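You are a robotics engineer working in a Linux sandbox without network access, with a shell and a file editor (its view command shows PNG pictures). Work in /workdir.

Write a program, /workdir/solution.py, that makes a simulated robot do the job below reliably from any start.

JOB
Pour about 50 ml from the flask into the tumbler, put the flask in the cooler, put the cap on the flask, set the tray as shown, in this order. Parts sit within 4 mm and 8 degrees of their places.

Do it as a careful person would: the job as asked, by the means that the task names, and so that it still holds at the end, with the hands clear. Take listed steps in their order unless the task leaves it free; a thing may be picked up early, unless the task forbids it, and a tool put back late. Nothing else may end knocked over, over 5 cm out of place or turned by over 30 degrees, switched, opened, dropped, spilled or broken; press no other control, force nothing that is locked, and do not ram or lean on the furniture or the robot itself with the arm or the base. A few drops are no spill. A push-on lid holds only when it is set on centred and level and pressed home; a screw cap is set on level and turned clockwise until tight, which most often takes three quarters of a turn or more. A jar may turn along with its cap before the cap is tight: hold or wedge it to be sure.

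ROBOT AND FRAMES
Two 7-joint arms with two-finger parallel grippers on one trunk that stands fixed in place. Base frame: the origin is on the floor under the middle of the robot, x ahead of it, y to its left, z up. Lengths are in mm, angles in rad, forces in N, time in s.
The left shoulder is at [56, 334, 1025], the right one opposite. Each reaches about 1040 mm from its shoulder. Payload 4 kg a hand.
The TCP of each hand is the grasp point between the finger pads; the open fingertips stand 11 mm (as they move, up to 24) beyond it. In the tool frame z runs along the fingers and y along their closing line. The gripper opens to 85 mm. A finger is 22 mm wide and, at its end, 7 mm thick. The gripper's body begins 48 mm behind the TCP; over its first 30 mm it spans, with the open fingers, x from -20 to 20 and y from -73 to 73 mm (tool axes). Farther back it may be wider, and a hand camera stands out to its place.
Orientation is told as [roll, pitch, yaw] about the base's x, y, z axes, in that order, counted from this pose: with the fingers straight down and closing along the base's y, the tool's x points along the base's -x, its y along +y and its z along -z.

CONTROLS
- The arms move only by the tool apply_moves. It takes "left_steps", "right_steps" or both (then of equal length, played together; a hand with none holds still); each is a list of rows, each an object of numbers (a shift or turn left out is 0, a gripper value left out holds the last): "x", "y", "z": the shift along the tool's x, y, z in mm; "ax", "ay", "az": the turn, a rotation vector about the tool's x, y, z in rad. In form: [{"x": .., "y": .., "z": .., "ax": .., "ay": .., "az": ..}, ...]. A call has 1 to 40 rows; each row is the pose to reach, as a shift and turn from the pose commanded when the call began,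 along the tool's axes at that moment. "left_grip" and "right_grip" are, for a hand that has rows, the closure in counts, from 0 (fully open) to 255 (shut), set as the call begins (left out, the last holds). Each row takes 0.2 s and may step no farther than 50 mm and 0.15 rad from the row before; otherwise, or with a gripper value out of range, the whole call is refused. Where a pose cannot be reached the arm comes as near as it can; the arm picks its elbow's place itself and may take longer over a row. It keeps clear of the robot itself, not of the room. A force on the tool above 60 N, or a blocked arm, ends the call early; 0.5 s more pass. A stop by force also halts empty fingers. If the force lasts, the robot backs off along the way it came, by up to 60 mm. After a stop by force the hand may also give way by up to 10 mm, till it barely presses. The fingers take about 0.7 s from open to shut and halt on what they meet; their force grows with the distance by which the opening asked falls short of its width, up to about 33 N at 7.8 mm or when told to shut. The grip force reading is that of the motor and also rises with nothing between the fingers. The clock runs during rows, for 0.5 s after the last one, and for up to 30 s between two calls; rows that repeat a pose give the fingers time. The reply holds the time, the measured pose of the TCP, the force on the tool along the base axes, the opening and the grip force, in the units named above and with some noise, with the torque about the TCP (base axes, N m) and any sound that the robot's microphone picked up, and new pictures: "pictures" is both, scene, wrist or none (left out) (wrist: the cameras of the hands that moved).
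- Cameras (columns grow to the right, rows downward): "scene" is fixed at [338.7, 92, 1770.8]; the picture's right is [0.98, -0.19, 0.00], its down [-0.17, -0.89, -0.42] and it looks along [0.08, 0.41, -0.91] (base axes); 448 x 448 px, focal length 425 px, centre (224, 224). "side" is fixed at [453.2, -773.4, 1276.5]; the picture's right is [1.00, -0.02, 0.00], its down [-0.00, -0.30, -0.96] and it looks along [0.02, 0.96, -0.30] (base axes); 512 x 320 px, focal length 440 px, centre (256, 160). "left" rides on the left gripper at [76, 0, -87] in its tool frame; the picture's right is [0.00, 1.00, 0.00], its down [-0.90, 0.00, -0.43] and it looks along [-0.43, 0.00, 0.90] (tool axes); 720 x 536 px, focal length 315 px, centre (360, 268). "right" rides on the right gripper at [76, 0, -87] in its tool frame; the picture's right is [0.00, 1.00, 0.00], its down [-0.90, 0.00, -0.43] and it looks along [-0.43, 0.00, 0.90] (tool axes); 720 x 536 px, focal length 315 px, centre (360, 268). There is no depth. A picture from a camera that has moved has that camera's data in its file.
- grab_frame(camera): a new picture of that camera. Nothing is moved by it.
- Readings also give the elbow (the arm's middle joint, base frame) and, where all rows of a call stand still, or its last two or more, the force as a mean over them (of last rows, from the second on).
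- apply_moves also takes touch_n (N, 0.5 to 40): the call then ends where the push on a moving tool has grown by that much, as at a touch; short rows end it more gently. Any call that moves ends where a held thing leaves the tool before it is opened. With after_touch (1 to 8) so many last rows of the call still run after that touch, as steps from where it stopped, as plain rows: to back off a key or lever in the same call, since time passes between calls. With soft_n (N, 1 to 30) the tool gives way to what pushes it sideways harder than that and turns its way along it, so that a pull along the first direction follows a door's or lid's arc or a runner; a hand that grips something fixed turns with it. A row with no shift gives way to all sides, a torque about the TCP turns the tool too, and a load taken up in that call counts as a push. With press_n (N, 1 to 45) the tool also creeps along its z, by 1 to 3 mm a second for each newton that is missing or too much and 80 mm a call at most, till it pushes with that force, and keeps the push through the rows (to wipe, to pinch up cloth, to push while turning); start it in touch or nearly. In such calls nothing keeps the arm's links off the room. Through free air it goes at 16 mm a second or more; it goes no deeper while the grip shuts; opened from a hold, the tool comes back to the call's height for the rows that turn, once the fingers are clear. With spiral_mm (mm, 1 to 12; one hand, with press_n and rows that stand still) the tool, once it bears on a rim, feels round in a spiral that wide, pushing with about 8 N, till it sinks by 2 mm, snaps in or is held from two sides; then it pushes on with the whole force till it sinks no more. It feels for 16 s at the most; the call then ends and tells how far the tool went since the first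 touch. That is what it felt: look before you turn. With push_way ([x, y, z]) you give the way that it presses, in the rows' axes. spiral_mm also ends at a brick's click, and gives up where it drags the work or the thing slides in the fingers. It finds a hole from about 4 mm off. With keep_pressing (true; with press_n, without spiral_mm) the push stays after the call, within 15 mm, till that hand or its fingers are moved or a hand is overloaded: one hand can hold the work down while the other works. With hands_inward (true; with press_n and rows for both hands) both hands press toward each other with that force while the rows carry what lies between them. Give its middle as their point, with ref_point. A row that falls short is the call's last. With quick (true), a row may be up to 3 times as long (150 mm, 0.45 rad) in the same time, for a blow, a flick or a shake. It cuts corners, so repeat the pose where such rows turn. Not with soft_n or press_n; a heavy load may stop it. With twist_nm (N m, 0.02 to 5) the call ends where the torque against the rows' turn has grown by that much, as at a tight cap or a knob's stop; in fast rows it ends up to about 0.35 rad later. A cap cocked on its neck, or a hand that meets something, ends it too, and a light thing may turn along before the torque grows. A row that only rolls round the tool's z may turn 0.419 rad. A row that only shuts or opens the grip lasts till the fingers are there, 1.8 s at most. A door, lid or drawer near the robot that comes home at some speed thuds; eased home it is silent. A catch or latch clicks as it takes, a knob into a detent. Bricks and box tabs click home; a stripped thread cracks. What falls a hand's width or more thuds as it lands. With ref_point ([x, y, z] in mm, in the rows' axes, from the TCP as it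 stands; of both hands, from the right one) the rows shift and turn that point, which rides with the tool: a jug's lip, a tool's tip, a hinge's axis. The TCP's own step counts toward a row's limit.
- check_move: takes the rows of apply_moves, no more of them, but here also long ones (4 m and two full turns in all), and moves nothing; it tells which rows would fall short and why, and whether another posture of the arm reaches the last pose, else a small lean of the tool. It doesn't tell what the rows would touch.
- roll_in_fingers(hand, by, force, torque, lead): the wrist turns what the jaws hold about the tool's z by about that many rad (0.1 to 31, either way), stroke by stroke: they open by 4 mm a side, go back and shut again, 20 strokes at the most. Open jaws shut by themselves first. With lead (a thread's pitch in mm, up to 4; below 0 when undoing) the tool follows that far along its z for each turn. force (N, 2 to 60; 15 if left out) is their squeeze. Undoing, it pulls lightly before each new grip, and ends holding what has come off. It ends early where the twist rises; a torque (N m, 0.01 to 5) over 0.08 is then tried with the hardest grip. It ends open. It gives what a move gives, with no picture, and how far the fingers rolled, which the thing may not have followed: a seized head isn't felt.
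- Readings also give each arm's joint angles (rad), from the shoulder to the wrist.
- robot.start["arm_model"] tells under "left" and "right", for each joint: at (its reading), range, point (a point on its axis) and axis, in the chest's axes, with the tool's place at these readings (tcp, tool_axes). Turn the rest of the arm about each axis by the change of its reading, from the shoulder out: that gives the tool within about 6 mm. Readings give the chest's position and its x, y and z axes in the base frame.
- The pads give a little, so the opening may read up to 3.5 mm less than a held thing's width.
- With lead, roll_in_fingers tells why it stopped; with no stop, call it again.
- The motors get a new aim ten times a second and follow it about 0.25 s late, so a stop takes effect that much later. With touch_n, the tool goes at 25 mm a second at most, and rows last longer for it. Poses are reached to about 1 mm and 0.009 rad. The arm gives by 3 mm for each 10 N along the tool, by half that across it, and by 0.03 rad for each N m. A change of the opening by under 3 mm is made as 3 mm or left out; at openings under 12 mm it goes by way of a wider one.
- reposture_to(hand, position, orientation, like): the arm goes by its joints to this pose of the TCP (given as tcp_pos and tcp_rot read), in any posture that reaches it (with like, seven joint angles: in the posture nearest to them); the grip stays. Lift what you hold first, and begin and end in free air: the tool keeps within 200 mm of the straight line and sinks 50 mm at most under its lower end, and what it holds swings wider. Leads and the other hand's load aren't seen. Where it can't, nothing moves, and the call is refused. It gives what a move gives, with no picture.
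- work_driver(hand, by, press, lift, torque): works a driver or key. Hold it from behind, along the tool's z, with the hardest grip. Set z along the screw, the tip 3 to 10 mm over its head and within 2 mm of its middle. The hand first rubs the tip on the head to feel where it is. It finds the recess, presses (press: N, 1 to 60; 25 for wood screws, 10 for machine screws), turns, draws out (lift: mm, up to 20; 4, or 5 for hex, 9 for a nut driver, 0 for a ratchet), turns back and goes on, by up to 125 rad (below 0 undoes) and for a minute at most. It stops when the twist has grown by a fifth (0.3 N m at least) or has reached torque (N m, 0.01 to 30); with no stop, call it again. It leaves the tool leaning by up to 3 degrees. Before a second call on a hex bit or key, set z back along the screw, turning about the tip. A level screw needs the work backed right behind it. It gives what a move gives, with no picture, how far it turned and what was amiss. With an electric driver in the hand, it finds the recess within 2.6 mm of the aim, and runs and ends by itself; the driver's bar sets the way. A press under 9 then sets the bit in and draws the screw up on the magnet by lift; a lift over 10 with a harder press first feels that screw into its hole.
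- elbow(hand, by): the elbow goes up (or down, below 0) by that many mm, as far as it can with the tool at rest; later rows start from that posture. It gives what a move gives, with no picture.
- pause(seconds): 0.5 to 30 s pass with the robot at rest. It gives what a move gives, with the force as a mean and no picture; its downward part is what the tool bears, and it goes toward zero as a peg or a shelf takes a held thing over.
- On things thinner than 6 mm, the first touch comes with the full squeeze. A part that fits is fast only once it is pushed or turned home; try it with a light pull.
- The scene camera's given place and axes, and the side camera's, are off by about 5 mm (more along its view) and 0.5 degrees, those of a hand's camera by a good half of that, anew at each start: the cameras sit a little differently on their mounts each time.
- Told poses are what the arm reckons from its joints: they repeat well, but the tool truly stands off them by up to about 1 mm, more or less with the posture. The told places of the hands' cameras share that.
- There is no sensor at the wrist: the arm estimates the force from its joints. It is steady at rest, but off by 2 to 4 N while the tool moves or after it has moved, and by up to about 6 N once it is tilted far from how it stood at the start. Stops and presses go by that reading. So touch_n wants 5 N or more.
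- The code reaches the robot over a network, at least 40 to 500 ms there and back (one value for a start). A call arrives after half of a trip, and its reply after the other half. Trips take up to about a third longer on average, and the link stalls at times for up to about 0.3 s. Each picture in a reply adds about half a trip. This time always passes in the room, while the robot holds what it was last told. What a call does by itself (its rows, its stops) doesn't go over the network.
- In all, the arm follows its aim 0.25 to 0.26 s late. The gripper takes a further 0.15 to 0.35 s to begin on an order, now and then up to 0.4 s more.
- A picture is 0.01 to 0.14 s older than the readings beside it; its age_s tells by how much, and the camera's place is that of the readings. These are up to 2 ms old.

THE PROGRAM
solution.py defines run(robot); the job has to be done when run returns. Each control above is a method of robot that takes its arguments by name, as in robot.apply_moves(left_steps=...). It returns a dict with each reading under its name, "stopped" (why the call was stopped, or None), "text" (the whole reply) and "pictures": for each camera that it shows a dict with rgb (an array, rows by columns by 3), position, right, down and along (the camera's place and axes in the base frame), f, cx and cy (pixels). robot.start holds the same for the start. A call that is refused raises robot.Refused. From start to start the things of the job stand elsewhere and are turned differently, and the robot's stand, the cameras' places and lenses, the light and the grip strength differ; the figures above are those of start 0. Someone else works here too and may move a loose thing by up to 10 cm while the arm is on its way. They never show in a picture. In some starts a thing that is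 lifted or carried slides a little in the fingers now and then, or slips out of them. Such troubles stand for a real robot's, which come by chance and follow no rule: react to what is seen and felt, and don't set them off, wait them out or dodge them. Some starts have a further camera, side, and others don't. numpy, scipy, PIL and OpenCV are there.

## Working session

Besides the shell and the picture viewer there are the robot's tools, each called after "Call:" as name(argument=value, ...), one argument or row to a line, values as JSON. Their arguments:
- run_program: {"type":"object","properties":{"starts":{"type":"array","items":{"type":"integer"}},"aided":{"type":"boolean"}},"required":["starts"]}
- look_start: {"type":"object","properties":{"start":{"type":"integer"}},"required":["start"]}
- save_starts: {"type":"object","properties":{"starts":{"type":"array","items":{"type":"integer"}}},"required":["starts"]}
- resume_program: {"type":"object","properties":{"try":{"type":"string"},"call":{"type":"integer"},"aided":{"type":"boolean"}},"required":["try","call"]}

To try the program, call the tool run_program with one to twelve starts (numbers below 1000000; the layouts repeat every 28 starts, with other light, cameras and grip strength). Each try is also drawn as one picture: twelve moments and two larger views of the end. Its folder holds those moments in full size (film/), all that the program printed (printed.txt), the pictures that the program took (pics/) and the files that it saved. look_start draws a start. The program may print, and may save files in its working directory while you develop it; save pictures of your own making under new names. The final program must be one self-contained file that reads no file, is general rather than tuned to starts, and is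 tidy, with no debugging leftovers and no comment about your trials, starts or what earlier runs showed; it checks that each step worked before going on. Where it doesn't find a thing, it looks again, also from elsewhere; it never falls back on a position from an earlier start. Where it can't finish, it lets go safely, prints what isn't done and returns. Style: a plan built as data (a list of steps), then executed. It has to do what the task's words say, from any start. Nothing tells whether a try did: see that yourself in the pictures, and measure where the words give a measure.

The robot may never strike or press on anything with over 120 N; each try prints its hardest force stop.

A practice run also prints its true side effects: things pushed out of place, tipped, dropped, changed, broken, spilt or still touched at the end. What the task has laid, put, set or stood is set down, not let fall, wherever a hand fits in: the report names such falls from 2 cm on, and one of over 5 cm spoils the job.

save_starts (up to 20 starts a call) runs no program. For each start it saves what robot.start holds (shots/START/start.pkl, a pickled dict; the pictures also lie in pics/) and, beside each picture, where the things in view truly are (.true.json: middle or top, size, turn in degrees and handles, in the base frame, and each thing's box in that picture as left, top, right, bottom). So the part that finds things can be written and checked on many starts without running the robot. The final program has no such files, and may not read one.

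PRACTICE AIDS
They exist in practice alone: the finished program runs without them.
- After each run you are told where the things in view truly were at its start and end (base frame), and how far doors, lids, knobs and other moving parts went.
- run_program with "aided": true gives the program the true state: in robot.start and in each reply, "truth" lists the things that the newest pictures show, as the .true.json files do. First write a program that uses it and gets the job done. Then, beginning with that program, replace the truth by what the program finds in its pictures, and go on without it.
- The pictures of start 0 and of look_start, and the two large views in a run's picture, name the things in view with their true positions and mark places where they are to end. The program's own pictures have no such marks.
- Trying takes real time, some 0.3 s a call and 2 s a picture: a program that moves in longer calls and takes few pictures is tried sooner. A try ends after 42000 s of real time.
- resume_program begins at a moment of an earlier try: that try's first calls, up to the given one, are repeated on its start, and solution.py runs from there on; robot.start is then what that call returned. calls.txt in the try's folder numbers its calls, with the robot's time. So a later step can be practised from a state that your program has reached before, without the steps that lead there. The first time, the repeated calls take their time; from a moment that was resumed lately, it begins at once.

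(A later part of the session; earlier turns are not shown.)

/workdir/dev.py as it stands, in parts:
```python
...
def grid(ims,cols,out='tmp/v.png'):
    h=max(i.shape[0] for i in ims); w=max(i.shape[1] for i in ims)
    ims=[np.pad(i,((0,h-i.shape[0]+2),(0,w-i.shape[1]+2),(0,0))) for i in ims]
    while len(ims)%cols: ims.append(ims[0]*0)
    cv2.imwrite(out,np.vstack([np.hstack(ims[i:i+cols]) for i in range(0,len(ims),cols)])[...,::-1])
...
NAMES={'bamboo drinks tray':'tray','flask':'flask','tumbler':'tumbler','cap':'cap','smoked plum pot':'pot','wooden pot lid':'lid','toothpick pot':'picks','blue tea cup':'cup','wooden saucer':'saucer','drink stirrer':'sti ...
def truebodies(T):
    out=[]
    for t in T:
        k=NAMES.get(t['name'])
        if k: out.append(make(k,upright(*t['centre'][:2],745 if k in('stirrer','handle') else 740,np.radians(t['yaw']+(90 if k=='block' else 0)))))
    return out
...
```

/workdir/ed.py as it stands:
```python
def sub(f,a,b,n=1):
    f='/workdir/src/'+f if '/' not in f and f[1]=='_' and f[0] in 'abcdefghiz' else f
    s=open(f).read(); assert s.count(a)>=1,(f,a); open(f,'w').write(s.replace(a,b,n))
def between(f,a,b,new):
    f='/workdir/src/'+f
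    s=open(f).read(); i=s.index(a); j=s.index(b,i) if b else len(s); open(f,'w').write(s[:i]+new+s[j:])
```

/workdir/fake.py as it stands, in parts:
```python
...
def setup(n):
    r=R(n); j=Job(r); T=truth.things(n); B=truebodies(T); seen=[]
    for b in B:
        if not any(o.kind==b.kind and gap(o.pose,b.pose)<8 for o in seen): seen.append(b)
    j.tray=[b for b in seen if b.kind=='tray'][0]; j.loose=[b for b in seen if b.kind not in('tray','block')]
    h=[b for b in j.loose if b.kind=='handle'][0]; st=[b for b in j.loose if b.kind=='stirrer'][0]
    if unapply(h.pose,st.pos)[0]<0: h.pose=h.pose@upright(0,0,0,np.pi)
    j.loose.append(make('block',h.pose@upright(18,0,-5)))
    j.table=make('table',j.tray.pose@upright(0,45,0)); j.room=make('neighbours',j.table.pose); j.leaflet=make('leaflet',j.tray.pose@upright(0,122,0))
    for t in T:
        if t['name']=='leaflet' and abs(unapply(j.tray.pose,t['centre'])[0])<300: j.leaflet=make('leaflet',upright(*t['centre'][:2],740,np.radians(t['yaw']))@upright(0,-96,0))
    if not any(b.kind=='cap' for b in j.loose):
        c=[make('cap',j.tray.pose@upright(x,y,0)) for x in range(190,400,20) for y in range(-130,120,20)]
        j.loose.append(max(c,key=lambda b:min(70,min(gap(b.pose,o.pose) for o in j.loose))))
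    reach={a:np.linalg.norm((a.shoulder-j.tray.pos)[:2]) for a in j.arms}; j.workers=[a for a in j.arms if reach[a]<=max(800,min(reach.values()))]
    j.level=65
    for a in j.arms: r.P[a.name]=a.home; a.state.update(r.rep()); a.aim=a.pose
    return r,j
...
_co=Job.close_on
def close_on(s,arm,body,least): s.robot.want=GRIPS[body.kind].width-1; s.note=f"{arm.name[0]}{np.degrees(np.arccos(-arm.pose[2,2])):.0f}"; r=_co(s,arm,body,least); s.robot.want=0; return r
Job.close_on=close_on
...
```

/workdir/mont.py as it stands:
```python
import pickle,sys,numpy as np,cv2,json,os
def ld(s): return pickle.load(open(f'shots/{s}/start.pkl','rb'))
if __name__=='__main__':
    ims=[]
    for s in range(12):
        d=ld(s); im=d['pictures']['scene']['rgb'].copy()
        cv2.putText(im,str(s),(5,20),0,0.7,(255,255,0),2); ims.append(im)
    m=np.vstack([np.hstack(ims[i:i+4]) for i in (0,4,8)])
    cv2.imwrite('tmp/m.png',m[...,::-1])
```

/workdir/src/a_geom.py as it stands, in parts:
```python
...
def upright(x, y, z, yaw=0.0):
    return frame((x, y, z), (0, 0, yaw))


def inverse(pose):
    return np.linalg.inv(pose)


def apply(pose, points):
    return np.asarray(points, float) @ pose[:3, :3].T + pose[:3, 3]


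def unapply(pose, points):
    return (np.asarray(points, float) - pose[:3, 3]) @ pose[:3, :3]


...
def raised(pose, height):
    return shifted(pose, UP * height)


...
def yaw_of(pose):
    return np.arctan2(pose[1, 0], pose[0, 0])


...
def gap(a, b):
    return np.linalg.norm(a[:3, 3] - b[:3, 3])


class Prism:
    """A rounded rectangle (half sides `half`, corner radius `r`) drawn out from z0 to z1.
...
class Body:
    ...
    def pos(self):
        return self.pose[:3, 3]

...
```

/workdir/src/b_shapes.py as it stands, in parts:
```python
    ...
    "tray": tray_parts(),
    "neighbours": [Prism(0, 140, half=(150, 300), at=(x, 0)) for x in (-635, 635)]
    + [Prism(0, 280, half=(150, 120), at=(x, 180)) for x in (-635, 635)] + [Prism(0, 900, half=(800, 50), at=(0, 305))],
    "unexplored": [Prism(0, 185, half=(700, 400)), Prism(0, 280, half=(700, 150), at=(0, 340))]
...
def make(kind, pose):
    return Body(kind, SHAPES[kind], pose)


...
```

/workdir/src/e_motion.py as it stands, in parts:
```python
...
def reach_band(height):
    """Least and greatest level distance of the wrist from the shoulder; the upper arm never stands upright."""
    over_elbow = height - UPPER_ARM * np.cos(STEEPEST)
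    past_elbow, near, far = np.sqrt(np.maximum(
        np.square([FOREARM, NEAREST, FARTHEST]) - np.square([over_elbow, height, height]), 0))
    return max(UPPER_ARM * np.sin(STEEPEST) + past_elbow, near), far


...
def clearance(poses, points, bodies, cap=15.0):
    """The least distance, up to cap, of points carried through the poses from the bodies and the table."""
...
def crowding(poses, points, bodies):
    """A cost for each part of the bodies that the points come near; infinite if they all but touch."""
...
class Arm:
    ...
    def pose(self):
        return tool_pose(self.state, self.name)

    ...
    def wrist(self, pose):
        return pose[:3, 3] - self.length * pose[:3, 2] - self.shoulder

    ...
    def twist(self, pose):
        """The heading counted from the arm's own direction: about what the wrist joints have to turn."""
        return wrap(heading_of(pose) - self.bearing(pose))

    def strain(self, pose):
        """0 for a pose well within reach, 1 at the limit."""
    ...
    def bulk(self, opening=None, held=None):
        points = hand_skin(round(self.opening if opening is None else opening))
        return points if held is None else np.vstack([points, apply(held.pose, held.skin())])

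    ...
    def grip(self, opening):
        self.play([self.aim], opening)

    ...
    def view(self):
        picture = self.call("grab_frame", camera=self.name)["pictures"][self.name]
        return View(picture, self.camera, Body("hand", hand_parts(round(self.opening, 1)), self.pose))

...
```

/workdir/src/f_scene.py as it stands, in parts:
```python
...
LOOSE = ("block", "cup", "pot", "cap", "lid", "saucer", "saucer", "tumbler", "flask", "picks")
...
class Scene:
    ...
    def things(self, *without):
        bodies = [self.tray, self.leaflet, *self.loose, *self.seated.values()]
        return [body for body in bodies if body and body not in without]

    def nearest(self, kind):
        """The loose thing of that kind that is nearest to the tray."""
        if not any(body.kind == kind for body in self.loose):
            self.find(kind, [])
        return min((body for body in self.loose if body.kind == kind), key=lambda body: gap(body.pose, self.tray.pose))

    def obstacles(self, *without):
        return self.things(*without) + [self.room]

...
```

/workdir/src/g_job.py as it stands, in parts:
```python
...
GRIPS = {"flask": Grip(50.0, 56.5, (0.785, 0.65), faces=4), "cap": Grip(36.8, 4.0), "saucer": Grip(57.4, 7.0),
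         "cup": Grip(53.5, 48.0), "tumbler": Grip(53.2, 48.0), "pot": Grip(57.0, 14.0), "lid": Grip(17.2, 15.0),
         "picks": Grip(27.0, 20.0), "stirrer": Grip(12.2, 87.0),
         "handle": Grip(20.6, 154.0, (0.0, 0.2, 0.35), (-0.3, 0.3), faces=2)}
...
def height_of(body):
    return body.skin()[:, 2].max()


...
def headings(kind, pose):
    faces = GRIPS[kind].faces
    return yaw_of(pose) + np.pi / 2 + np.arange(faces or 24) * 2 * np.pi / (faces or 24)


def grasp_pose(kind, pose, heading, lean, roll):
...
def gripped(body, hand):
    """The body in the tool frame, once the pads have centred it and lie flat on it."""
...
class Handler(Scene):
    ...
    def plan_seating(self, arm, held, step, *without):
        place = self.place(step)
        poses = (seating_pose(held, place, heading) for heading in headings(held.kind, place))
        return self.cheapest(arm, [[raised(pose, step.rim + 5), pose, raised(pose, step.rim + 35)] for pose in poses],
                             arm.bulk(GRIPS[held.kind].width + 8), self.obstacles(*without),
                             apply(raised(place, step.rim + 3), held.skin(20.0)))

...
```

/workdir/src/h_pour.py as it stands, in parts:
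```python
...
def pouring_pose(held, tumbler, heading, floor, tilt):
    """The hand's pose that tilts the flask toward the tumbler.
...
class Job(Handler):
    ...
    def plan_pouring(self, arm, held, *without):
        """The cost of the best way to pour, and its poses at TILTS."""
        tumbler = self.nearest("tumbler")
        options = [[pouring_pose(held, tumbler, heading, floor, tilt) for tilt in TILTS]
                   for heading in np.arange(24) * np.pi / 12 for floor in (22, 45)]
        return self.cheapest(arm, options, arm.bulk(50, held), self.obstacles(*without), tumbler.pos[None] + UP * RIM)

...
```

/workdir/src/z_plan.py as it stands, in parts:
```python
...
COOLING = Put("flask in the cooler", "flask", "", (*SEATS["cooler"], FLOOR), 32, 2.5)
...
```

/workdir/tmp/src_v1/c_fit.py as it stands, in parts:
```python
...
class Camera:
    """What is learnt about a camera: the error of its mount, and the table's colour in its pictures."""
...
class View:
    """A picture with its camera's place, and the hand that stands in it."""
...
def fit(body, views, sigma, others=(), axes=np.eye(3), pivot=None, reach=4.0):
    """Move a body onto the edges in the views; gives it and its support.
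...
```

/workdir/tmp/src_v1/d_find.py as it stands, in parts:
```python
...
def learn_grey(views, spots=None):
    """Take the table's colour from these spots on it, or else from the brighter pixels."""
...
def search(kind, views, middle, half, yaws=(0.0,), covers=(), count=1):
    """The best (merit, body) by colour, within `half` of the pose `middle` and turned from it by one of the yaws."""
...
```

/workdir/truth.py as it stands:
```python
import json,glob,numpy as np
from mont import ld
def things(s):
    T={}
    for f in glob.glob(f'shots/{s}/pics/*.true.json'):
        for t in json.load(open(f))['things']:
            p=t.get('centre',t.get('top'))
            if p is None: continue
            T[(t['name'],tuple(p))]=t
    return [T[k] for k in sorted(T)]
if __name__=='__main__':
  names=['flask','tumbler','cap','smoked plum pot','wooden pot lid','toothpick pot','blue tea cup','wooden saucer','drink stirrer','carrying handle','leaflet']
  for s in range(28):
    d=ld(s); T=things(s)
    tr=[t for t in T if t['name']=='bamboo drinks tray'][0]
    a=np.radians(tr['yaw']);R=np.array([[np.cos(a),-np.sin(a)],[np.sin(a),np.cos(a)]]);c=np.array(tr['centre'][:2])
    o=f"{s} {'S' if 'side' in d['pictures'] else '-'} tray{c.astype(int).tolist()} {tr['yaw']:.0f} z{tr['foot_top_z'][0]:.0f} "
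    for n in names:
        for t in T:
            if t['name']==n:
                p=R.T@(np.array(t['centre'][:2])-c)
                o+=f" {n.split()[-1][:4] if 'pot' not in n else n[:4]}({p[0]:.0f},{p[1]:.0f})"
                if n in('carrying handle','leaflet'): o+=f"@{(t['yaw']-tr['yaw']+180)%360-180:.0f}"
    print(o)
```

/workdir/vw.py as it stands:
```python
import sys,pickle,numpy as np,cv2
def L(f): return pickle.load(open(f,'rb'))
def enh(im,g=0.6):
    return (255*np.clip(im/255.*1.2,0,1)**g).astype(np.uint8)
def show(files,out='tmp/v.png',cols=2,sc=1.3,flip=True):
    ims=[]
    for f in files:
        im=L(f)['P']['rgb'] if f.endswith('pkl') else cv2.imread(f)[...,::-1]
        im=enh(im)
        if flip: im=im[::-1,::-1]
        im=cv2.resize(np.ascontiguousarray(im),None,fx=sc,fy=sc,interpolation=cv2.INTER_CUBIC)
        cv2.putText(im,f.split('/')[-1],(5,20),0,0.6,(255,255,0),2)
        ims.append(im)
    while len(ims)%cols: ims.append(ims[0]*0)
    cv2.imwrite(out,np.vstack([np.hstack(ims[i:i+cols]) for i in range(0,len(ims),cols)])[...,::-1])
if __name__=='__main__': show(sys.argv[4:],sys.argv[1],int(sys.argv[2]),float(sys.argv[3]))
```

View /workdir/start0/pics/000_scene.png

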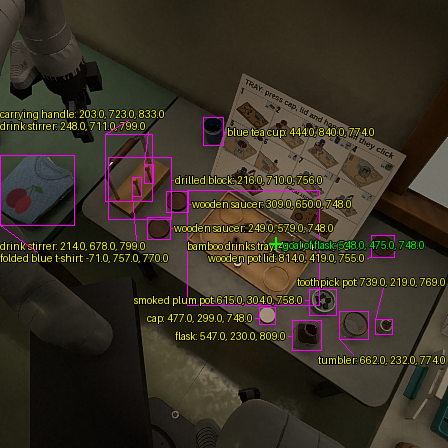

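```bash
cd /workdir; cat dev.py; python3 - <<'E'
from ed import *
sub('fake.py',"np.arccos(-arm.pose[2,2])","np.arccos(min(1,-arm.pose[2,2]))")
sub('fake.py',"""    if not any(b.kind=='cap' for b in j.loose):
        c=[make('cap',j.tray.pose@upright(x,y,0)) for x in range(190,400,20) for y in range(-130,120,20)]
        j.loose.append(max(c,key=lambda b:min(70,min(gap(b.pose,o.pose) for o in j.loose))))""","""    for k in set(LOOSE):
      while sum(b.kind==k for b in j.loose)<LOOSE.count(k):
        if k!='cap': print('missing',k)
        c=[make(k,j.tray.pose@upright(x,y,0)) for x in range(190,400,20) for y in range(-130,120,20)]
        j.loose.append(max(c,key=lambda b:min(85,min(gap(b.pose,o.pose) for o in j.loose))))""")
E
cat > d1.py <<'E'
from fake import *
n=int(sys.argv[1]); r,j=setup(n)
for b in j.things(): print(b.kind,unapply(j.tray.pose,b.pos).round(),b.pos.round())
print([a.name for a in j.workers])
E
python3 d1.py 4; python3 d1.py 2
```

```text
import glob,pickle,os
exec(''.join(open(f).read() for f in sorted(glob.glob('/workdir/src/*.py'))),globals())
from vw import L,enh
def loadview(f,mounts):
    d=L(f); st=d['st']; P=d['P']
    h=min(('left','right'),key=lambda h:np.linalg.norm(np.array(st[h+'_tcp_pos'])-P['position']))
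    v=View(P,mounts[h],Body('hand',hand_parts(st[h+'_grip_width']),tool_pose(st,h))); v.name=f; v.side=h; v.truth=d.get('truth')
    return v
def overlay(v,bodies,others=(),sc=2,crop=None,match=None,flip=False):
    im=cv2.resize(enh(v.rgb),None,fx=sc,fy=sc,interpolation=cv2.INTER_CUBIC); allp=[]
    for b in bodies:
        if b.kind=='hand': px=v.project(b.lines(v.eye)[:,:3]); w=np.ones(len(px))
        else:
            t=Trace(v,b,[o for o in others if o is not b],3); px=t.pixels
            if not len(t): continue
            o,w=t.match(1.5); w=w*(np.abs(o)<1)
        allp.append(px)
        for p,k in zip(px,w):
            if np.abs(p).max()<5000: cv2.circle(im,tuple(np.round(((p+.5)*sc-.5)*16).astype(int).tolist()),14,(0,255,0) if k>.5 else (255,0,255),-1,cv2.LINE_AA,4)
    if crop:
        p=np.vstack(allp or [np.array([[360,280.]])]); c=((p.min(0)+p.max(0))/2*sc).astype(int); im=cv2.getRectSubPix(im,(crop,crop) if np.isscalar(crop) else crop,tuple(map(float,c)))
    return im[::-1,::-1].copy() if flip else im
def grid(ims,cols,out='tmp/v.png'):
    h=max(i.shape[0] for i in ims); w=max(i.shape[1] for i in ims)
    ims=[np.pad(i,((0,h-i.shape[0]+2),(0,w-i.shape[1]+2),(0,0))) for i in ims]
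    while len(ims)%cols: ims.append(ims[0]*0)
    cv2.imwrite(out,np.vstack([np.hstack(ims[i:i+cols]) for i in range(0,len(ims),cols)])[...,::-1])
np.set_printoptions(precision=2,suppress=True,linewidth=160)
import copy
class Sub(Body):
    def __init__(s,body,i,code):
        p=copy.copy(body.parts[i]); p.edges=code; s.kind=body.kind; s.parts=[p]; s.pose=body.pose; s.full=body
    def hides(s,p,e,m): return s.full.hides(p,e,m)
def dimcols(t,sub):
    """columns: dx,dy,dr(bottom),dz,dr(top) in the part's frame"""
    part=sub.parts[0]; T=sub.pose@part.pose; p=unapply(T,t.points); push=t.push@T[:3,:3]
    q=np.maximum(np.abs(p[:,:2])-part.half+.0,0)*np.sign(p[:,:2])
    if part.r==0 or (part.wall and part.wall>part.r and part.edges in 'iIfF'):
        a=np.abs(p[:,:2])-part.half; q=(a>=a.max(1,keepdims=True))*np.sign(p[:,:2])
    n=unit(q); u=(p[:,2]-part.z0)/(part.z1-part.z0); r=(push[:,:2]*n).sum(1)
    return push[:,0],push[:,1],r,push[:,2],u
def survey(run):
    d=L(f'runs/{run}/data.pkl'); mounts={h:Camera() for h in('left','right')}; V=[]; T={}
    for e in d:
        for t in e.get('truth') or []:
            p=t.get('centre',t.get('top'))
            if p is not None and not any(k[0]==t['name'] and np.linalg.norm(np.subtract(k[1],p))<5 for k in T): T[(t['name'],tuple(p))]=t
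        if e['name']=='scene': S=View(e['P'],Camera()); continue
        h=e['side']; v=View(e['P'],mounts[h],Body('hand',hand_parts(e['st'][h+'_grip_width']),tool_pose(e['st'],h))); v.name=e['name']; v.side=h; V.append(v)
    return S,V,list(T.values()),mounts
NAMES={'bamboo drinks tray':'tray','flask':'flask','tumbler':'tumbler','cap':'cap','smoked plum pot':'pot','wooden pot lid':'lid','toothpick pot':'picks','blue tea cup':'cup','wooden saucer':'saucer','drink stirrer':'stirrer','carrying handle':'handle','drilled block':'block'}
def truebodies(T):
    out=[]
    for t in T:
        k=NAMES.get(t['name'])
        if k: out.append(make(k,upright(*t['centre'][:2],745 if k in('stirrer','handle') else 740,np.radians(t['yaw']+(90 if k=='block' else 0)))))
    return out
def calibrated(r):
    S,V,T,m=survey(r); mm,tp,told=L('tmp/cal.pkl')[r]
    for h in m: m[h].mount[:]=mm[h]
    for v,t in zip(V,told): v.told=t
    B=[b for b in truebodies(T) if b.kind!='tray']+[make('tray',tp)]
    for t in T:
        if t['name']=='leaflet' and abs(unapply(tp,t['centre'])[0])<300: B.append(make('leaflet',upright(*t['centre'][:2],740,np.radians(t['yaw']))@upright(0,-96,0))); break
    return S,V,B,make('tray',tp)
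RUNS=sorted(os.path.basename(os.path.dirname(f)) for f in glob.glob('/workdir/runs/*/data.pkl'))
tray [0. 0. 0.] [665. -54. 740.]
leaflet [  0. 122.   0.] [785. -33. 740.]
cup [-280.  210.    0.] [823. 258. 740.]
cap [ 381. -179.    0.] [ 555. -460.  740.]
handle [-361.   18.    5.] [620. 305. 745.]
stirrer [-322.   -6.    5.] [603. 262. 745.]
stirrer [-321.   41.    5.] [650. 269. 745.]
flask [ 317. -148.    0.] [ 574. -392.  740.]
pot [268. -28.   0.] [ 684. -323.  740.]
picks [384. -27.   0.] [ 705. -437.  740.]
tumbler [ 190. -138.    0.] [ 562. -265.  740.]
lid [344. 133.   0.] [ 856. -370.  740.]
saucer [-232.  -37.    0.] [588. 168. 740.]
saucer [-195.  101.    0.] [731. 156. 740.]
block [-343.   18.    0.] [623. 287. 740.]
['left', 'right']
tray [0. 0. 0.] [421. 479. 740.]
leaflet [-18. 164.   0.] [533. 600. 740.]
cup [-217.  106.    0.] [359. 712. 740.]
cap [274. -72.   0.] [547. 225. 740.]
handle [-387.  107.    5.] [248. 841. 745.]
stirrer [-353.   76.    5.] [247. 795. 745.]
stirrer [-342.  123.    5.] [289. 818. 745.]
flask [322.  15.   0.] [644. 246. 740.]
pot [202.   4.   0.] [557. 329. 740.]
picks [190. 107.   0.] [626. 406. 740.]
tumbler [380. 114.   0.] [757. 267. 740.]
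lid [255. 182.   0.] [726. 406. 740.]
saucer [-224.  -86.    0.] [209. 592. 740.]
saucer [-217.   16.    0.] [291. 653. 740.]
block [-369.  103.    0.] [257. 825. 740.]
['left']
```

```bash
cd /workdir; cat > d2.py <<'E'
from fake import *
n=int(sys.argv[1]); r,j=setup(n)
body=j.nearest('flask'); grip=GRIPS['flask']; rise=height_of(body)-grip.tip+14
for lean in (0.785,0.65,.5,.95):
  for arm in j.workers:
    for h in headings('flask',body.pose):
        p=grasp_pose('flask',body.pose,h,lean,0); poses=[p,raised(p,rise),raised(p,rise/2)]
        st=max(map(arm.strain,poses)); cr=crowding(poses,arm.bulk(62),j.obstacles(body))
        print(lean,arm.name,'%.2f tw %.2f'%(h,arm.twist(p)),'strain %.2f crowd %.2f'%(st,cr), [b.kind for b in j.obstacles(body) if clearance(poses,arm.bulk(62),[b])<3])
    held=gripped(body,p)
    print('  seat',j.plan_seating(arm,held,COOLING,body)[0],'pour',j.plan_pouring(arm,held,body)[0])
E
python3 d2.py 2
```

```text
0.785 left 3.84 tw -2.51 strain inf crowd inf ['neighbours']
0.785 left 5.41 tw -1.05 strain 0.00 crowd 0.00 []
0.785 left 6.98 tw 1.20 strain 0.00 crowd 0.00 []
0.785 left 8.55 tw 2.61 strain inf crowd 0.00 []
  seat 0.4978414404903746 pour inf
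0.65 left 3.84 tw -2.49 strain inf crowd 0.00 []
0.65 left 5.41 tw -0.99 strain 0.00 crowd 0.00 []
0.65 left 6.98 tw 1.14 strain 0.00 crowd 0.00 []
0.65 left 8.55 tw 2.59 strain inf crowd 0.00 []
  seat 0.42007407291638116 pour inf
0.5 left 3.84 tw -2.45 strain inf crowd 0.00 []
0.5 left 5.41 tw -0.92 strain 0.00 crowd 0.00 []
0.5 left 6.98 tw 1.07 strain 0.00 crowd 0.00 []
0.5 left 8.55 tw 2.56 strain inf crowd 0.00 []
  seat 0.3236750105476973 pour inf
0.95 left 3.84 tw -2.54 strain inf crowd inf ['neighbours']
0.95 left 5.41 tw -1.11 strain 0.00 crowd 0.00 []
0.95 left 6.98 tw 1.27 strain 0.00 crowd 0.00 []
0.95 left 8.55 tw 2.63 strain inf crowd 0.33 []
  seat 0.5781915122123225 pour inf
```

```bash
cd /workdir; cat > d3.py <<'E'
from fake import *
n=int(sys.argv[1]); r,j=setup(n)
body=j.nearest('flask'); grip=GRIPS['flask']; tum=j.nearest('tumbler')
for lean in (0.785,):
  for arm in j.workers:
    p=grasp_pose('flask',body.pose,headings('flask',body.pose)[0],lean,0)
    held=gripped(body,p)
    for h in np.arange(24)*np.pi/12:
        poses=[pouring_pose(held,tum,h,45,t) for t in TILTS]
        print(arm.name,'%.2f tw %.2f'%(h,arm.twist(poses[0])),np.array([arm.strain(p) for p in poses]).round(1),'wr',[int(np.linalg.norm(arm.wrist(p)[:2])) for p in poses[::3]],[int(arm.wrist(p)[2]) for p in poses[::3]],'%.1f'%crowding(poses,arm.bulk(50,held),j.obstacles(body)), [b.kind for b in j.obstacles(body) if clearance(poses,arm.bulk(50,held),[b])<3])
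print(reach_band(0),reach_band(100),reach_band(-100),arm.length)
E
python3 d3.py 2
```

```text
left 0.00 tw 0.16 [0.3 0.  0.6 inf inf inf inf] wr [423, 729, 875] [149, 112, 4] inf ['neighbours']
left 0.26 tw 0.58 [0.  0.  0.6 inf inf inf inf] wr [449, 727, 866] [149, 112, 4] inf ['neighbours']
left 0.52 tw 0.95 [0.  0.  0.7 inf inf inf inf] wr [500, 724, 849] [149, 112, 4] inf ['neighbours']
left 0.79 tw 1.27 [0.  0.  0.8 inf inf inf inf] wr [565, 719, 822] [149, 112, 4] inf ['neighbours']
left 1.05 tw 1.56 [0.2 0.3 0.9 inf inf inf inf] wr [637, 712, 789] [149, 112, 4] inf ['neighbours']
left 1.31 tw 1.81 [inf inf  1. inf inf inf inf] wr [710, 705, 749] [149, 112, 4] inf ['neighbours']
left 1.57 tw 2.03 [inf inf inf 0.9 0.8 0.8 0.9] wr [779, 698, 705] [149, 112, 4] inf ['neighbours']
left 1.83 tw 2.25 [inf inf inf 0.8 0.5 0.4 0.3] wr [840, 690, 659] [149, 112, 4] inf ['neighbours']
left 2.09 tw 2.45 [inf inf inf 0.8 0.7 0.7 0.6] wr [892, 684, 615] [149, 112, 4] inf ['neighbours']
left 2.36 tw 2.65 [inf inf inf 1.  1.  0.9 0.9] wr [933, 678, 575] [149, 112, 4] inf ['neighbours']
left 2.62 tw 2.84 [inf inf inf 1.3 1.2 1.2 1.2] wr [961, 674, 545] [149, 112, 4] inf ['neighbours']
left 2.88 tw 3.02 [inf inf inf 1.5 1.5 1.5 1.5] wr [977, 672, 528] [149, 112, 4] inf ['neighbours']
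left 3.14 tw -3.07 [inf inf inf 1.6 1.6 1.6 1.6] wr [978, 671, 526] [149, 112, 4] inf ['neighbours']
left 3.40 tw -2.88 [inf inf inf 1.3 1.3 1.3 1.2] wr [967, 673, 539] [149, 112, 4] inf ['neighbours']
left 3.67 tw -2.69 [inf inf inf 1.1 1.  1.  0.9] wr [941, 677, 567] [149, 112, 4] inf ['neighbours']
left 3.93 tw -2.50 [inf inf inf 0.8 0.8 0.7 0.7] wr [903, 682, 604] [149, 112, 4] inf ['neighbours']
left 4.19 tw -2.30 [inf inf inf 0.8 0.5 0.5 0.4] wr [854, 689, 648] [149, 112, 4] inf ['neighbours']
left 4.45 tw -2.09 [inf inf inf 0.9 0.7 0.7 0.7] wr [795, 696, 693] [149, 112, 4] inf ['neighbours']
left 4.71 tw -1.86 [inf inf inf inf inf inf inf] wr [728, 703, 738] [149, 112, 4] inf ['neighbours']
left 4.97 tw -1.62 [0.3 0.5 0.9 inf inf inf inf] wr [656, 711, 779] [149, 112, 4] inf ['neighbours']
left 5.24 tw -1.35 [0.  0.  0.8 inf inf inf inf] wr [583, 717, 815] [149, 112, 4] inf ['neighbours']
left 5.50 tw -1.04 [0.  0.  0.7 inf inf inf inf] wr [515, 722, 843] [149, 112, 4] inf ['neighbours']
left 5.76 tw -0.68 [0.  0.  0.6 inf inf inf inf] wr [460, 726, 863] [149, 112, 4] inf ['neighbours']
left 6.02 tw -0.27 [0.2 0.  0.6 inf inf inf inf] wr [427, 728, 873] [149, 112, 4] inf ['neighbours']
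(np.float64(285.0), np.float64(712.0)) (np.float64(266.88012290165034), np.float64(704.9425508507768)) (np.float64(266.88012290165034), np.float64(704.9425508507768)) 309.5001453957655
```

```bash
cd /workdir; cat > d4.py <<'E'
from fake import *
n=int(sys.argv[1]); r,j=setup(n); kind=sys.argv[2]
body=max((b for b in j.loose if b.kind==kind),key=lambda b:gap(b.pose,j.tray.pose)); grip=GRIPS[kind]; rise=height_of(body)-grip.tip+14
print(body.pos, unapply(j.table.pose,body.pos))
for lean in (0,.35,.5):
  for arm in j.workers:
    if np.linalg.norm(arm.shoulder-body.pos)>1000: continue
    for h in headings(kind,body.pose)[::2]:
        p=grasp_pose(kind,body.pose,h,lean,0); poses=[p,raised(p,rise),raised(p,rise/2)]
        st=max(map(arm.strain,poses)); cr=crowding(poses,arm.bulk(grip.width+12),j.obstacles(body))
        if st<2: print(lean,arm.name,'%.2f tw %.2f'%(h,arm.twist(p)),'strain %.2f crowd %.2f'%(st,cr), [b.kind for b in j.obstacles(body) if clearance(poses,arm.bulk(62),[b])<3], 'up',[b.kind for b in j.obstacles(body) if clearance([raised(p,z) for z in range(30,250,20)],arm.bulk(62),[b])<3])
E
python3 d4.py 14 saucer;  python3 d4.py 3 cup
```

```text
[531. 273. 740.] [-431.7   -81.47    0.  ]
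0 left 2.78 tw 2.90 strain 1.46 crowd inf ['neighbours'] up ['neighbours']
0 left 3.30 tw -2.86 strain 1.41 crowd inf ['neighbours'] up ['neighbours']
0 left 3.82 tw -2.33 strain 0.94 crowd inf ['handle', 'neighbours'] up ['neighbours']
0 left 4.35 tw -1.81 strain 0.46 crowd inf ['handle', 'neighbours'] up ['handle', 'neighbours']
0 left 4.87 tw -1.29 strain 0.00 crowd inf ['handle', 'neighbours'] up ['handle', 'neighbours']
0 left 5.39 tw -0.76 strain 0.00 crowd inf ['handle', 'neighbours'] up ['handle', 'neighbours']
0 left 5.92 tw -0.24 strain 0.00 crowd inf ['neighbours'] up ['neighbours']
0 left 6.44 tw 0.29 strain 0.00 crowd inf ['neighbours'] up ['neighbours']
0 left 6.96 tw 0.81 strain 0.00 crowd inf ['neighbours'] up ['neighbours']
0 left 7.49 tw 1.33 strain 0.03 crowd inf ['neighbours'] up ['neighbours']
0 left 8.01 tw 1.86 strain 0.51 crowd inf ['neighbours'] up ['neighbours']
0 left 8.53 tw 2.38 strain 0.98 crowd inf ['neighbours'] up ['neighbours']
0.35 left 2.78 tw 2.95 strain 1.50 crowd inf ['neighbours'] up ['handle', 'neighbours']
0.35 left 3.30 tw -2.91 strain 1.46 crowd inf ['neighbours'] up ['neighbours']
0.35 left 3.82 tw -2.47 strain 1.07 crowd inf ['neighbours'] up ['neighbours']
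0.35 left 4.35 tw -2.01 strain 0.65 crowd inf ['neighbours'] up ['neighbours']
0.35 left 4.87 tw -1.51 strain 0.19 crowd inf ['neighbours'] up ['neighbours']
0.35 left 5.39 tw -0.95 strain 0.17 crowd inf ['neighbours'] up ['neighbours']
0.35 left 5.92 tw -0.31 strain 0.54 crowd inf ['neighbours'] up ['neighbours']
0.35 left 6.44 tw 0.37 strain 0.51 crowd inf ['neighbours'] up ['neighbours']
0.35 left 6.96 tw 1.00 strain 0.14 crowd inf ['neighbours'] up ['handle', 'neighbours']
0.35 left 7.49 tw 1.56 strain 0.24 crowd inf ['handle', 'neighbours'] up ['handle']
0.35 left 8.01 tw 2.06 strain 0.69 crowd inf ['handle', 'neighbours'] up ['handle']
0.35 left 8.53 tw 2.51 strain 1.10 crowd inf ['handle', 'neighbours'] up ['handle']
0.35 right 6.44 tw -0.85 strain 0.71 crowd inf ['neighbours'] up ['neighbours']
0.35 right 6.96 tw -0.26 strain 0.23 crowd inf ['neighbours'] up ['handle', 'neighbours']
0.35 right 7.49 tw 0.35 strain 0.27 crowd inf ['handle', 'neighbours'] up ['handle']
0.35 right 8.01 tw 0.94 strain 0.83 crowd inf ['handle', 'neighbours'] up ['handle']
0.5 left 2.78 tw 2.96 strain 1.51 crowd inf ['neighbours'] up ['handle', 'neighbours']
0.5 left 3.30 tw -2.92 strain 1.48 crowd inf ['neighbours'] up ['neighbours']
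0.5 left 3.82 tw -2.52 strain 1.11 crowd inf ['neighbours'] up ['neighbours']
0.5 left 4.35 tw -2.09 strain 0.72 crowd inf ['neighbours'] up ['neighbours']
0.5 left 4.87 tw -1.61 strain 0.28 crowd inf ['neighbours'] up ['neighbours']
0.5 left 5.39 tw -1.04 strain 0.06 crowd inf ['neighbours'] up ['neighbours']
0.5 left 5.92 tw -0.35 strain 0.30 crowd inf ['neighbours'] up ['neighbours']
0.5 left 6.44 tw 0.41 strain 0.29 crowd inf ['neighbours'] up ['neighbours']
0.5 left 6.96 tw 1.09 strain 0.03 crowd 1.54 [] up ['handle']
0.5 left 7.49 tw 1.65 strain 0.32 crowd inf ['handle'] up ['handle']
0.5 left 8.01 tw 2.13 strain 0.75 crowd inf ['handle'] up ['handle']
0.5 left 8.53 tw 2.56 strain 1.14 crowd inf ['handle'] up ['handle']
0.5 right 6.44 tw -0.90 strain 0.24 crowd inf ['neighbours'] up ['neighbours']
0.5 right 6.96 tw -0.27 strain 0.00 crowd 1.54 [] up ['handle']
0.5 right 7.49 tw 0.37 strain 0.00 crowd inf ['handle'] up ['handle']
0.5 right 8.01 tw 0.99 strain 0.40 crowd inf ['handle'] up ['handle']
[876. 193. 740.] [-239.74  224.83    0.  ]
0.5 left 5.86 tw -0.30 strain 0.62 crowd inf ['leaflet', 'neighbours'] up ['leaflet', 'neighbours']
0.5 left 6.39 tw 0.34 strain 0.64 crowd inf ['leaflet', 'neighbours'] up ['leaflet', 'neighbours']
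```

```bash
cd /workdir; cat > d5.py <<'E'
from dev import *
import truth
for s in range(28):
    T=truth.things(s); tr=[t for t in T if t['name']=='bamboo drinks tray'][0]; P=upright(*tr['centre'][:2],740,np.radians(tr['yaw'])); o=[]; seen=[]
    for t in T:
        if t['name'] in NAMES: continue
        p=unapply(P,t.get('centre',t.get('top')))
        if abs(p[0])>760 or p[1]<-350 or p[1]>420 or any(np.linalg.norm(p-q)<15 for q in seen) or t['name']=='leaflet' and abs(p[0])<300: continue
        seen.append(p); sz=t.get('size') or [0,0,0]; top=t.get('foot_top_z',[0,0])[1]-740
        if top>20: o.append(f"{t['name'][-9:]}({p[0]:.0f},{p[1]:.0f})r{max(sz[:2])/2:.0f}h{top:.0f}")
    print(s,' '.join(o))
E
python3 d5.py
```

```text
0 e t-shirt(-576,-220)r100h41
1 
2 
3 
4 e divider(474,-139)r85h133 ing brush(473,-287)r18h78
5 
6 e t-shirt(-581,-185)r100h41 e t-shirt(-587,-179)r100h22
7 
8 
9 
10 e divider(500,-60)r85h133 ing brush(525,-205)r18h78
11 
12 e t-shirt(-585,-102)r100h41 e t-shirt(-590,-96)r100h22
13 e divider(518,-46)r85h133 ing brush(551,-189)r18h78 ted stand(518,-46)r40h25
14 
15 
16 
17 e divider(505,38)r85h133 ing brush(555,-100)r18h78
18 
19 e t-shirt(-576,-172)r100h41 e t-shirt(-582,-165)r100h22
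20 
21 
22 
23 
24 
25 
26 
27 
```

```bash
cd /workdir; cat > d6.py <<'E'
from dev import *
import sys
ims=[]
for s in sys.argv[1:]:
    d=L(f'shots/{s}/start.pkl'); im=cv2.resize(enh(np.asarray(d['pictures']['scene']['rgb'])),None,fx=1.25,fy=1.25,interpolation=cv2.INTER_CUBIC); cv2.putText(im,s,(5,20),0,.7,(255,255,0),2); ims.append(im)
grid(ims,3)
E
python3 d6.py 1 14 2 3 22 18
```

```text
(no output)
```

View /workdir/tmp/v.png

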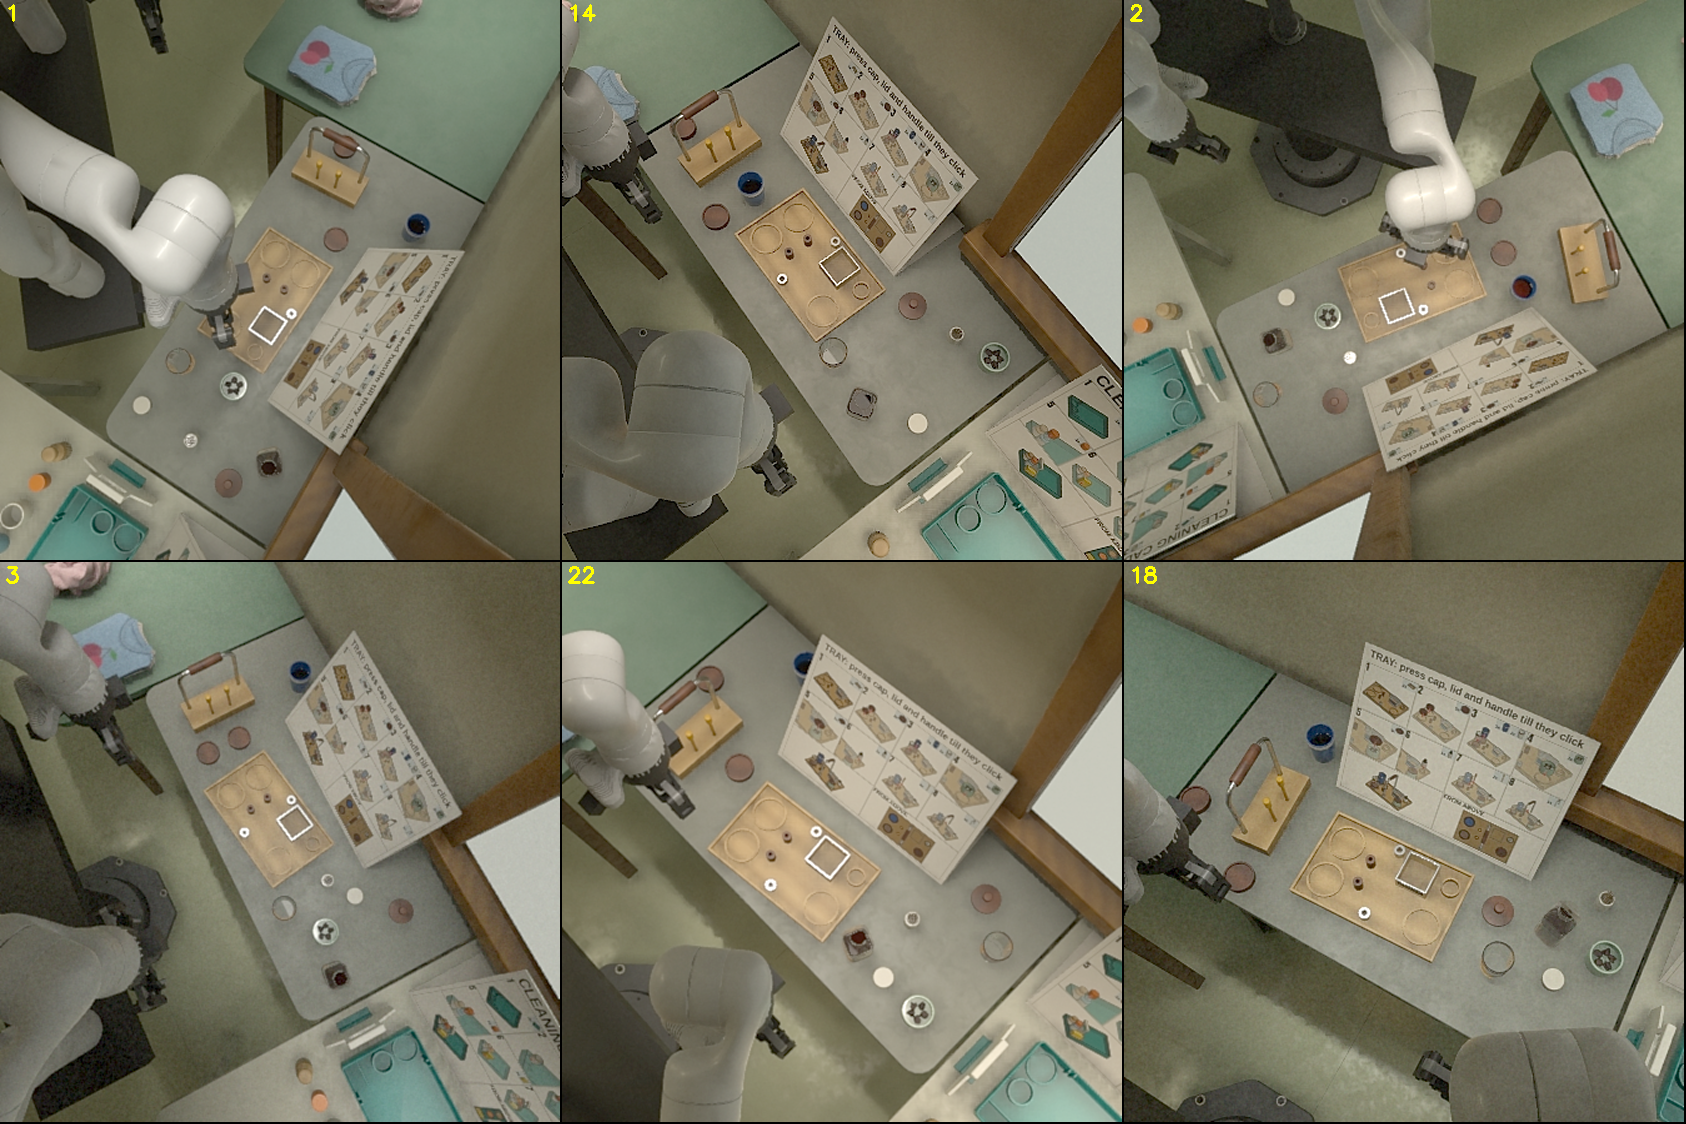

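```bash
cd /workdir; cat > d7.py <<'E'
from dev import *
import truth
out={}
ims=[]
for s in range(28):
    d=L(f'shots/{s}/start.pkl'); v=View(d['pictures']['scene'],Camera()); T=truth.things(s); B=truebodies(T); tray=[b for b in B if b.kind=='tray'][0]
    learn_grey([v], apply(tray.pose, [(side * x, y, 0) for side in (1, -1) for x in range(180, 401, 20) for y in range(-120, 101, 20)]))
    turns=np.linspace(-0.28,0.28,29)
    m,table=search("table",[v],tray.pose@upright(0,50,0),(90,90),turns)[0]
    m2,lf=search("leaflet",[v],tray.pose@upright(0,140,0),(130,70),turns)[0]
    lf,bk=fit(lf,[v],(4,4,0,0,0,.03),[tray],reach=8.)
    m3,cap=search('cap',[v],table.pose,(445,210),covers=[b for b in B if b.kind!='cap']+[lf])[0]
    a=inverse(tray.pose)@table.pose; b=inverse(table.pose)@lf.pose
    print(s,'table %.2f'%m,a[:2,3].round(),'%.0f'%np.degrees(yaw_of(a)),'leaflet %.2f'%bk,b[:2,3].round(),'%.0f'%np.degrees(yaw_of(b)),'cap %.2f'%m3,unapply(table.pose,cap.pos)[:2].round(),'cup',[unapply(table.pose,c.pos)[:2].round() for c in B if c.kind=='cup'][0],'maxx',max(abs(unapply(table.pose,c.pos)[0]) for c in B).round(),'miny',min(unapply(table.pose,c.pos)[1] for c in B).round())
    out[s]=(table.pose,lf.pose,cap.pose if m3>.3 else None)
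pickle.dump(out,open('tmp/rooms.pkl','wb'))
E
python3 d7.py
```

```text
0 table 0.44 [-4. 46.] 1 leaflet 0.79 [ 6. 71.] 1 cap 0.83 [ 140. -176.] cup [-278.  173.] maxx 373.0 miny -181.0
1 table 0.39 [-16.  68.] 1 leaflet 0.72 [ 1. 66.] -1 cap 0.82 [ 366. -164.] cup [-302.  135.] maxx 408.0 miny -144.0
2 table 0.35 [-42.  94.] 3 leaflet 0.73 [15. 74.] -0 cap 0.81 [ 292. -182.] cup [-173.   23.] maxx 423.0 miny -184.0
3 table 0.50 [16. 78.] -9 leaflet 0.82 [ 1. 66.] -0 cap 0.81 [256.  16.] cup [-283.  149.] maxx 387.0 miny -144.0
4 table 0.48 [-10.  54.] -10 leaflet 0.80 [ 8. 76.] -0 cap 0.81 [ 424. -170.] cup [-293.  105.] maxx 426.0 miny -159.0
5 table 0.45 [ 0. 64.] -1 leaflet 0.79 [-2. 62.] -3 cap 0.82 [ 150. -192.] cup [-206.  -15.] maxx 375.0 miny -221.0
6 table 0.51 [-14.  48.] 0 leaflet 0.86 [17. 69.] 2 cap 0.82 [ 396. -162.] cup [-275.  159.] maxx 373.0 miny -162.0
7 table 0.49 [10. 68.] 0 leaflet 0.85 [51. 59.] 4 cap 0.82 [ 216. -150.] cup [-302.   74.] maxx 400.0 miny -170.0
8 table 0.35 [-28.  52.] -0 leaflet 0.71 [ 8. 76.] 0 cap 0.58 [384.  40.] cup [-189.  -12.] maxx 405.0 miny -196.0
9 table 0.36 [14. 50.] 0 leaflet 0.67 [-48.  70.] 2 cap 0.31 [ 344. -174.] cup [-424.   -8.] maxx 424.0 miny -199.0
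10 table 0.45 [-4. 64.] 0 leaflet 0.73 [33. 63.] 2 cap 0.79 [ 414. -190.] cup [-327.  105.] maxx 412.0 miny -207.0
11 table 0.43 [-6. 50.] -1 leaflet 0.74 [-15.  75.] -1 cap 0.83 [ 334. -108.] cup [-297.   47.] maxx 385.0 miny -210.0
12 table 0.50 [18. 88.] -6 leaflet 0.76 [ 8. 79.] -0 cap 0.82 [310. -56.] cup [-252.   35.] maxx 412.0 miny -149.0
13 table 0.45 [ 2. 58.] 2 leaflet 0.68 [ 9. 72.] -0 cap 0.80 [344.  56.] cup [-404.  -46.] maxx 404.0 miny -154.0
14 table 0.50 [-20.  56.] -2 leaflet 0.79 [-66.  74.] 1 cap 0.83 [410. -70.] cup [-175.  -68.] maxx 408.0 miny -162.0
15 table 0.45 [-20.  50.] 0 leaflet 0.73 [36. 60.] -1 cap 0.83 [ 422. -114.] cup [-303.   65.] maxx 373.0 miny -158.0
16 table 0.41 [-8. 80.] 1 leaflet 0.76 [10. 71.] -0 cap 0.81 [382. -88.] cup [-212.  -35.] maxx 396.0 miny -174.0
17 table 0.48 [-10.  70.] 10 leaflet 0.74 [-4. 62.] -0 cap 0.83 [202.  -6.] cup [-296.  130.] maxx 386.0 miny -206.0
18 table 0.31 [10. 70.] -2 leaflet 0.76 [21. 77.] 1 cap 0.83 [338. -68.] cup [-254.  116.] maxx 414.0 miny -190.0
19 table 0.37 [12. 62.] -2 leaflet 0.72 [ 5. 70.] 1 cap 0.82 [340. -88.] cup [-204.   12.] maxx 405.0 miny -207.0
20 table 0.35 [-8. 64.] -1 leaflet 0.25 [-111.  138.] -1 cap 0.82 [ 412. -102.] cup [-304.  103.] maxx 413.0 miny -196.0
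21 table 0.45 [-12.  54.] 2 leaflet 0.81 [ 5. 69.] 0 cap 0.82 [382. -34.] cup [-299.  104.] maxx 358.0 miny -192.0
22 table 0.39 [ 10. 108.] -8 leaflet 0.49 [-135.   35.] 4 cap 0.83 [ 286. -134.] cup [-266.  176.] maxx 403.0 miny -139.0
23 table 0.40 [ 12. 112.] -1 leaflet 0.70 [27. 27.] 6 cap 0.82 [ 350. -154.] cup [-257.  115.] maxx 415.0 miny -162.0
24 table 0.33 [-6. 68.] -9 leaflet 0.64 [47. 74.] 1 cap 0.78 [ 254. -142.] cup [-226.  137.] maxx 442.0 miny -194.0
25 table 0.36 [-2. 72.] 3 leaflet 0.79 [47. 56.] 1 cap 0.79 [ 424. -154.] cup [-261.  126.] maxx 424.0 miny -161.0
26 table 0.43 [-14.  44.] 5 leaflet 0.73 [ 6. 68.] 1 cap 0.82 [362.   4.] cup [-408.  -36.] maxx 408.0 miny -161.0
27 table 0.46 [-12.  66.] 0 leaflet 0.66 [ 8. 67.] -2 cap 0.81 [274.  50.] cup [-280.  126.] maxx 403.0 miny -199.0
```

```bash
cd /workdir; python3 - <<'E'
from ed import *
s=open('fake.py').read()
a=s.index("    j.table=make('table'"); b=s.index("    for k in set(LOOSE)")
s=s[:a]+"""    tb,lf,cap=L('tmp/rooms.pkl')[n]
    if n in(22,23): tb=tb@upright(0,-15 if n==22 else -35,0)
    if n in(20,22): lf=tb@upright(8,70,0)
    j.table=make('table',tb); j.room=make('neighbours',tb); j.leaflet=make('leaflet',lf)
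    if not any(b.kind=='cap' for b in j.loose): j.loose.append(make('cap',cap))
"""+s[b:]
open('fake.py','w').write(s)
sub('b_shapes.py','''    "neighbours": [Prism(0, 140, half=(150, 300), at=(x, 0)) for x in (-635, 635)]
    + [Prism(0, 280, half=(150, 120), at=(x, 180)) for x in (-635, 635)] + [Prism(0, 900, half=(800, 50), at=(0, 305))],''',
'''    "neighbours": [Prism(0, 50, half=(150, 300), at=(-650, 0)), Prism(0, 140, half=(150, 300), at=(640, 0)),
                   Prism(0, 280, half=(150, 120), at=(640, 180)), Prism(0, 900, half=(800, 50), at=(0, 305))],''')
E
(python3 fake.py $(seq 0 13) > tmp/f1.txt 2>&1 & python3 fake.py $(seq 14 27) > tmp/f2.txt 2>&1; wait); cat tmp/f1.txt tmp/f2.txt | cut -c1-330
```

```text
0 14s 1253rows l37:1.0 l37:0.2 l0:0.3 l0:1.1 l0:1.2 l0:0.0 l0:0.0 l0:0.3 l29:0.0 l11:1.2 l0:0.0 l0:0.0 l17:0.0 
1 23s 1236rows r37:1.4 r37:0.5 r0:0.3 r0:1.1 r0:1.1 r29:0.1 r0:0.0 r0:0.3 r0:0.0 r20:0.6 r29:0.1 r29:0.1 r17:0.0 ['near saucer: there is no clear way for the hand; trying again']
2 1s 122rows FAIL juice into the tumbler: no hand can get at the flask ['juice into the tumbler: no hand can get at the flask; trying again', 'juice into the tumbler: no hand can get at the flask; trying again', 'juice into the tumbler: no hand can get at the flask; trying again', 'juice into the tumbler: no hand can get at the 
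3 50s 1039rows r45:0.8 r45:0.4 r11:1.0 l11:0.9 l0:1.1 l29:0.0 r0:0.0 r0:0.2 r20:0.0 r11:0.8 r29:0.1 FAIL near stirrer: there is no clear way for the hand ['near stirrer: there is no clear way for the hand; trying again', 'near stirrer: there is no clear way for the hand; trying again', 'near stirrer: there is no clear way for th
Traceback (most recent call last):
  File "/workdir/fake.py", line 72, in <module>
    try: carry_out(j,s); o.append(f'{j.note}:{j.cost:.1f}')
         ~~~~~~~~~^^^^^
  File "<string>", line 1568, in carry_out
  File "<string>", line 1344, in put
  File "<string>", line 1260, in take
  File "<string>", line 966, in nearest
  File "<string>", line 1092, in find
  File "<string>", line 1065, in recognise
  File "<string>", line 661, in candidates
  File "<string>", line 614, in search
AttributeError: type object 'V' has no attribute 'uncovered'
14 22s 444rows r45:0.7 r45:0.2 r0:0.3 r0:1.1 FAIL near saucer: there is no clear way for the hand ['near saucer: there is no clear way for the hand; trying again', 'near saucer: there is no clear way for the hand; trying again', 'near saucer: there is no clear way for the hand; trying again', 'near saucer: there is no clear way 
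Traceback (most recent call last):
  File "/workdir/fake.py", line 72, in <module>
    try: carry_out(j,s); o.append(f'{j.note}:{j.cost:.1f}')
         ~~~~~~~~~^^^^^
  File "<string>", line 1568, in carry_out
  File "<string>", line 1344, in put
  File "<string>", line 1260, in take
  File "<string>", line 966, in nearest
  File "<string>", line 1092, in find
  File "<string>", line 1065, in recognise
  File "<string>", line 661, in candidates
  File "<string>", line 614, in search
AttributeError: type object 'V' has no attribute 'uncovered'
```

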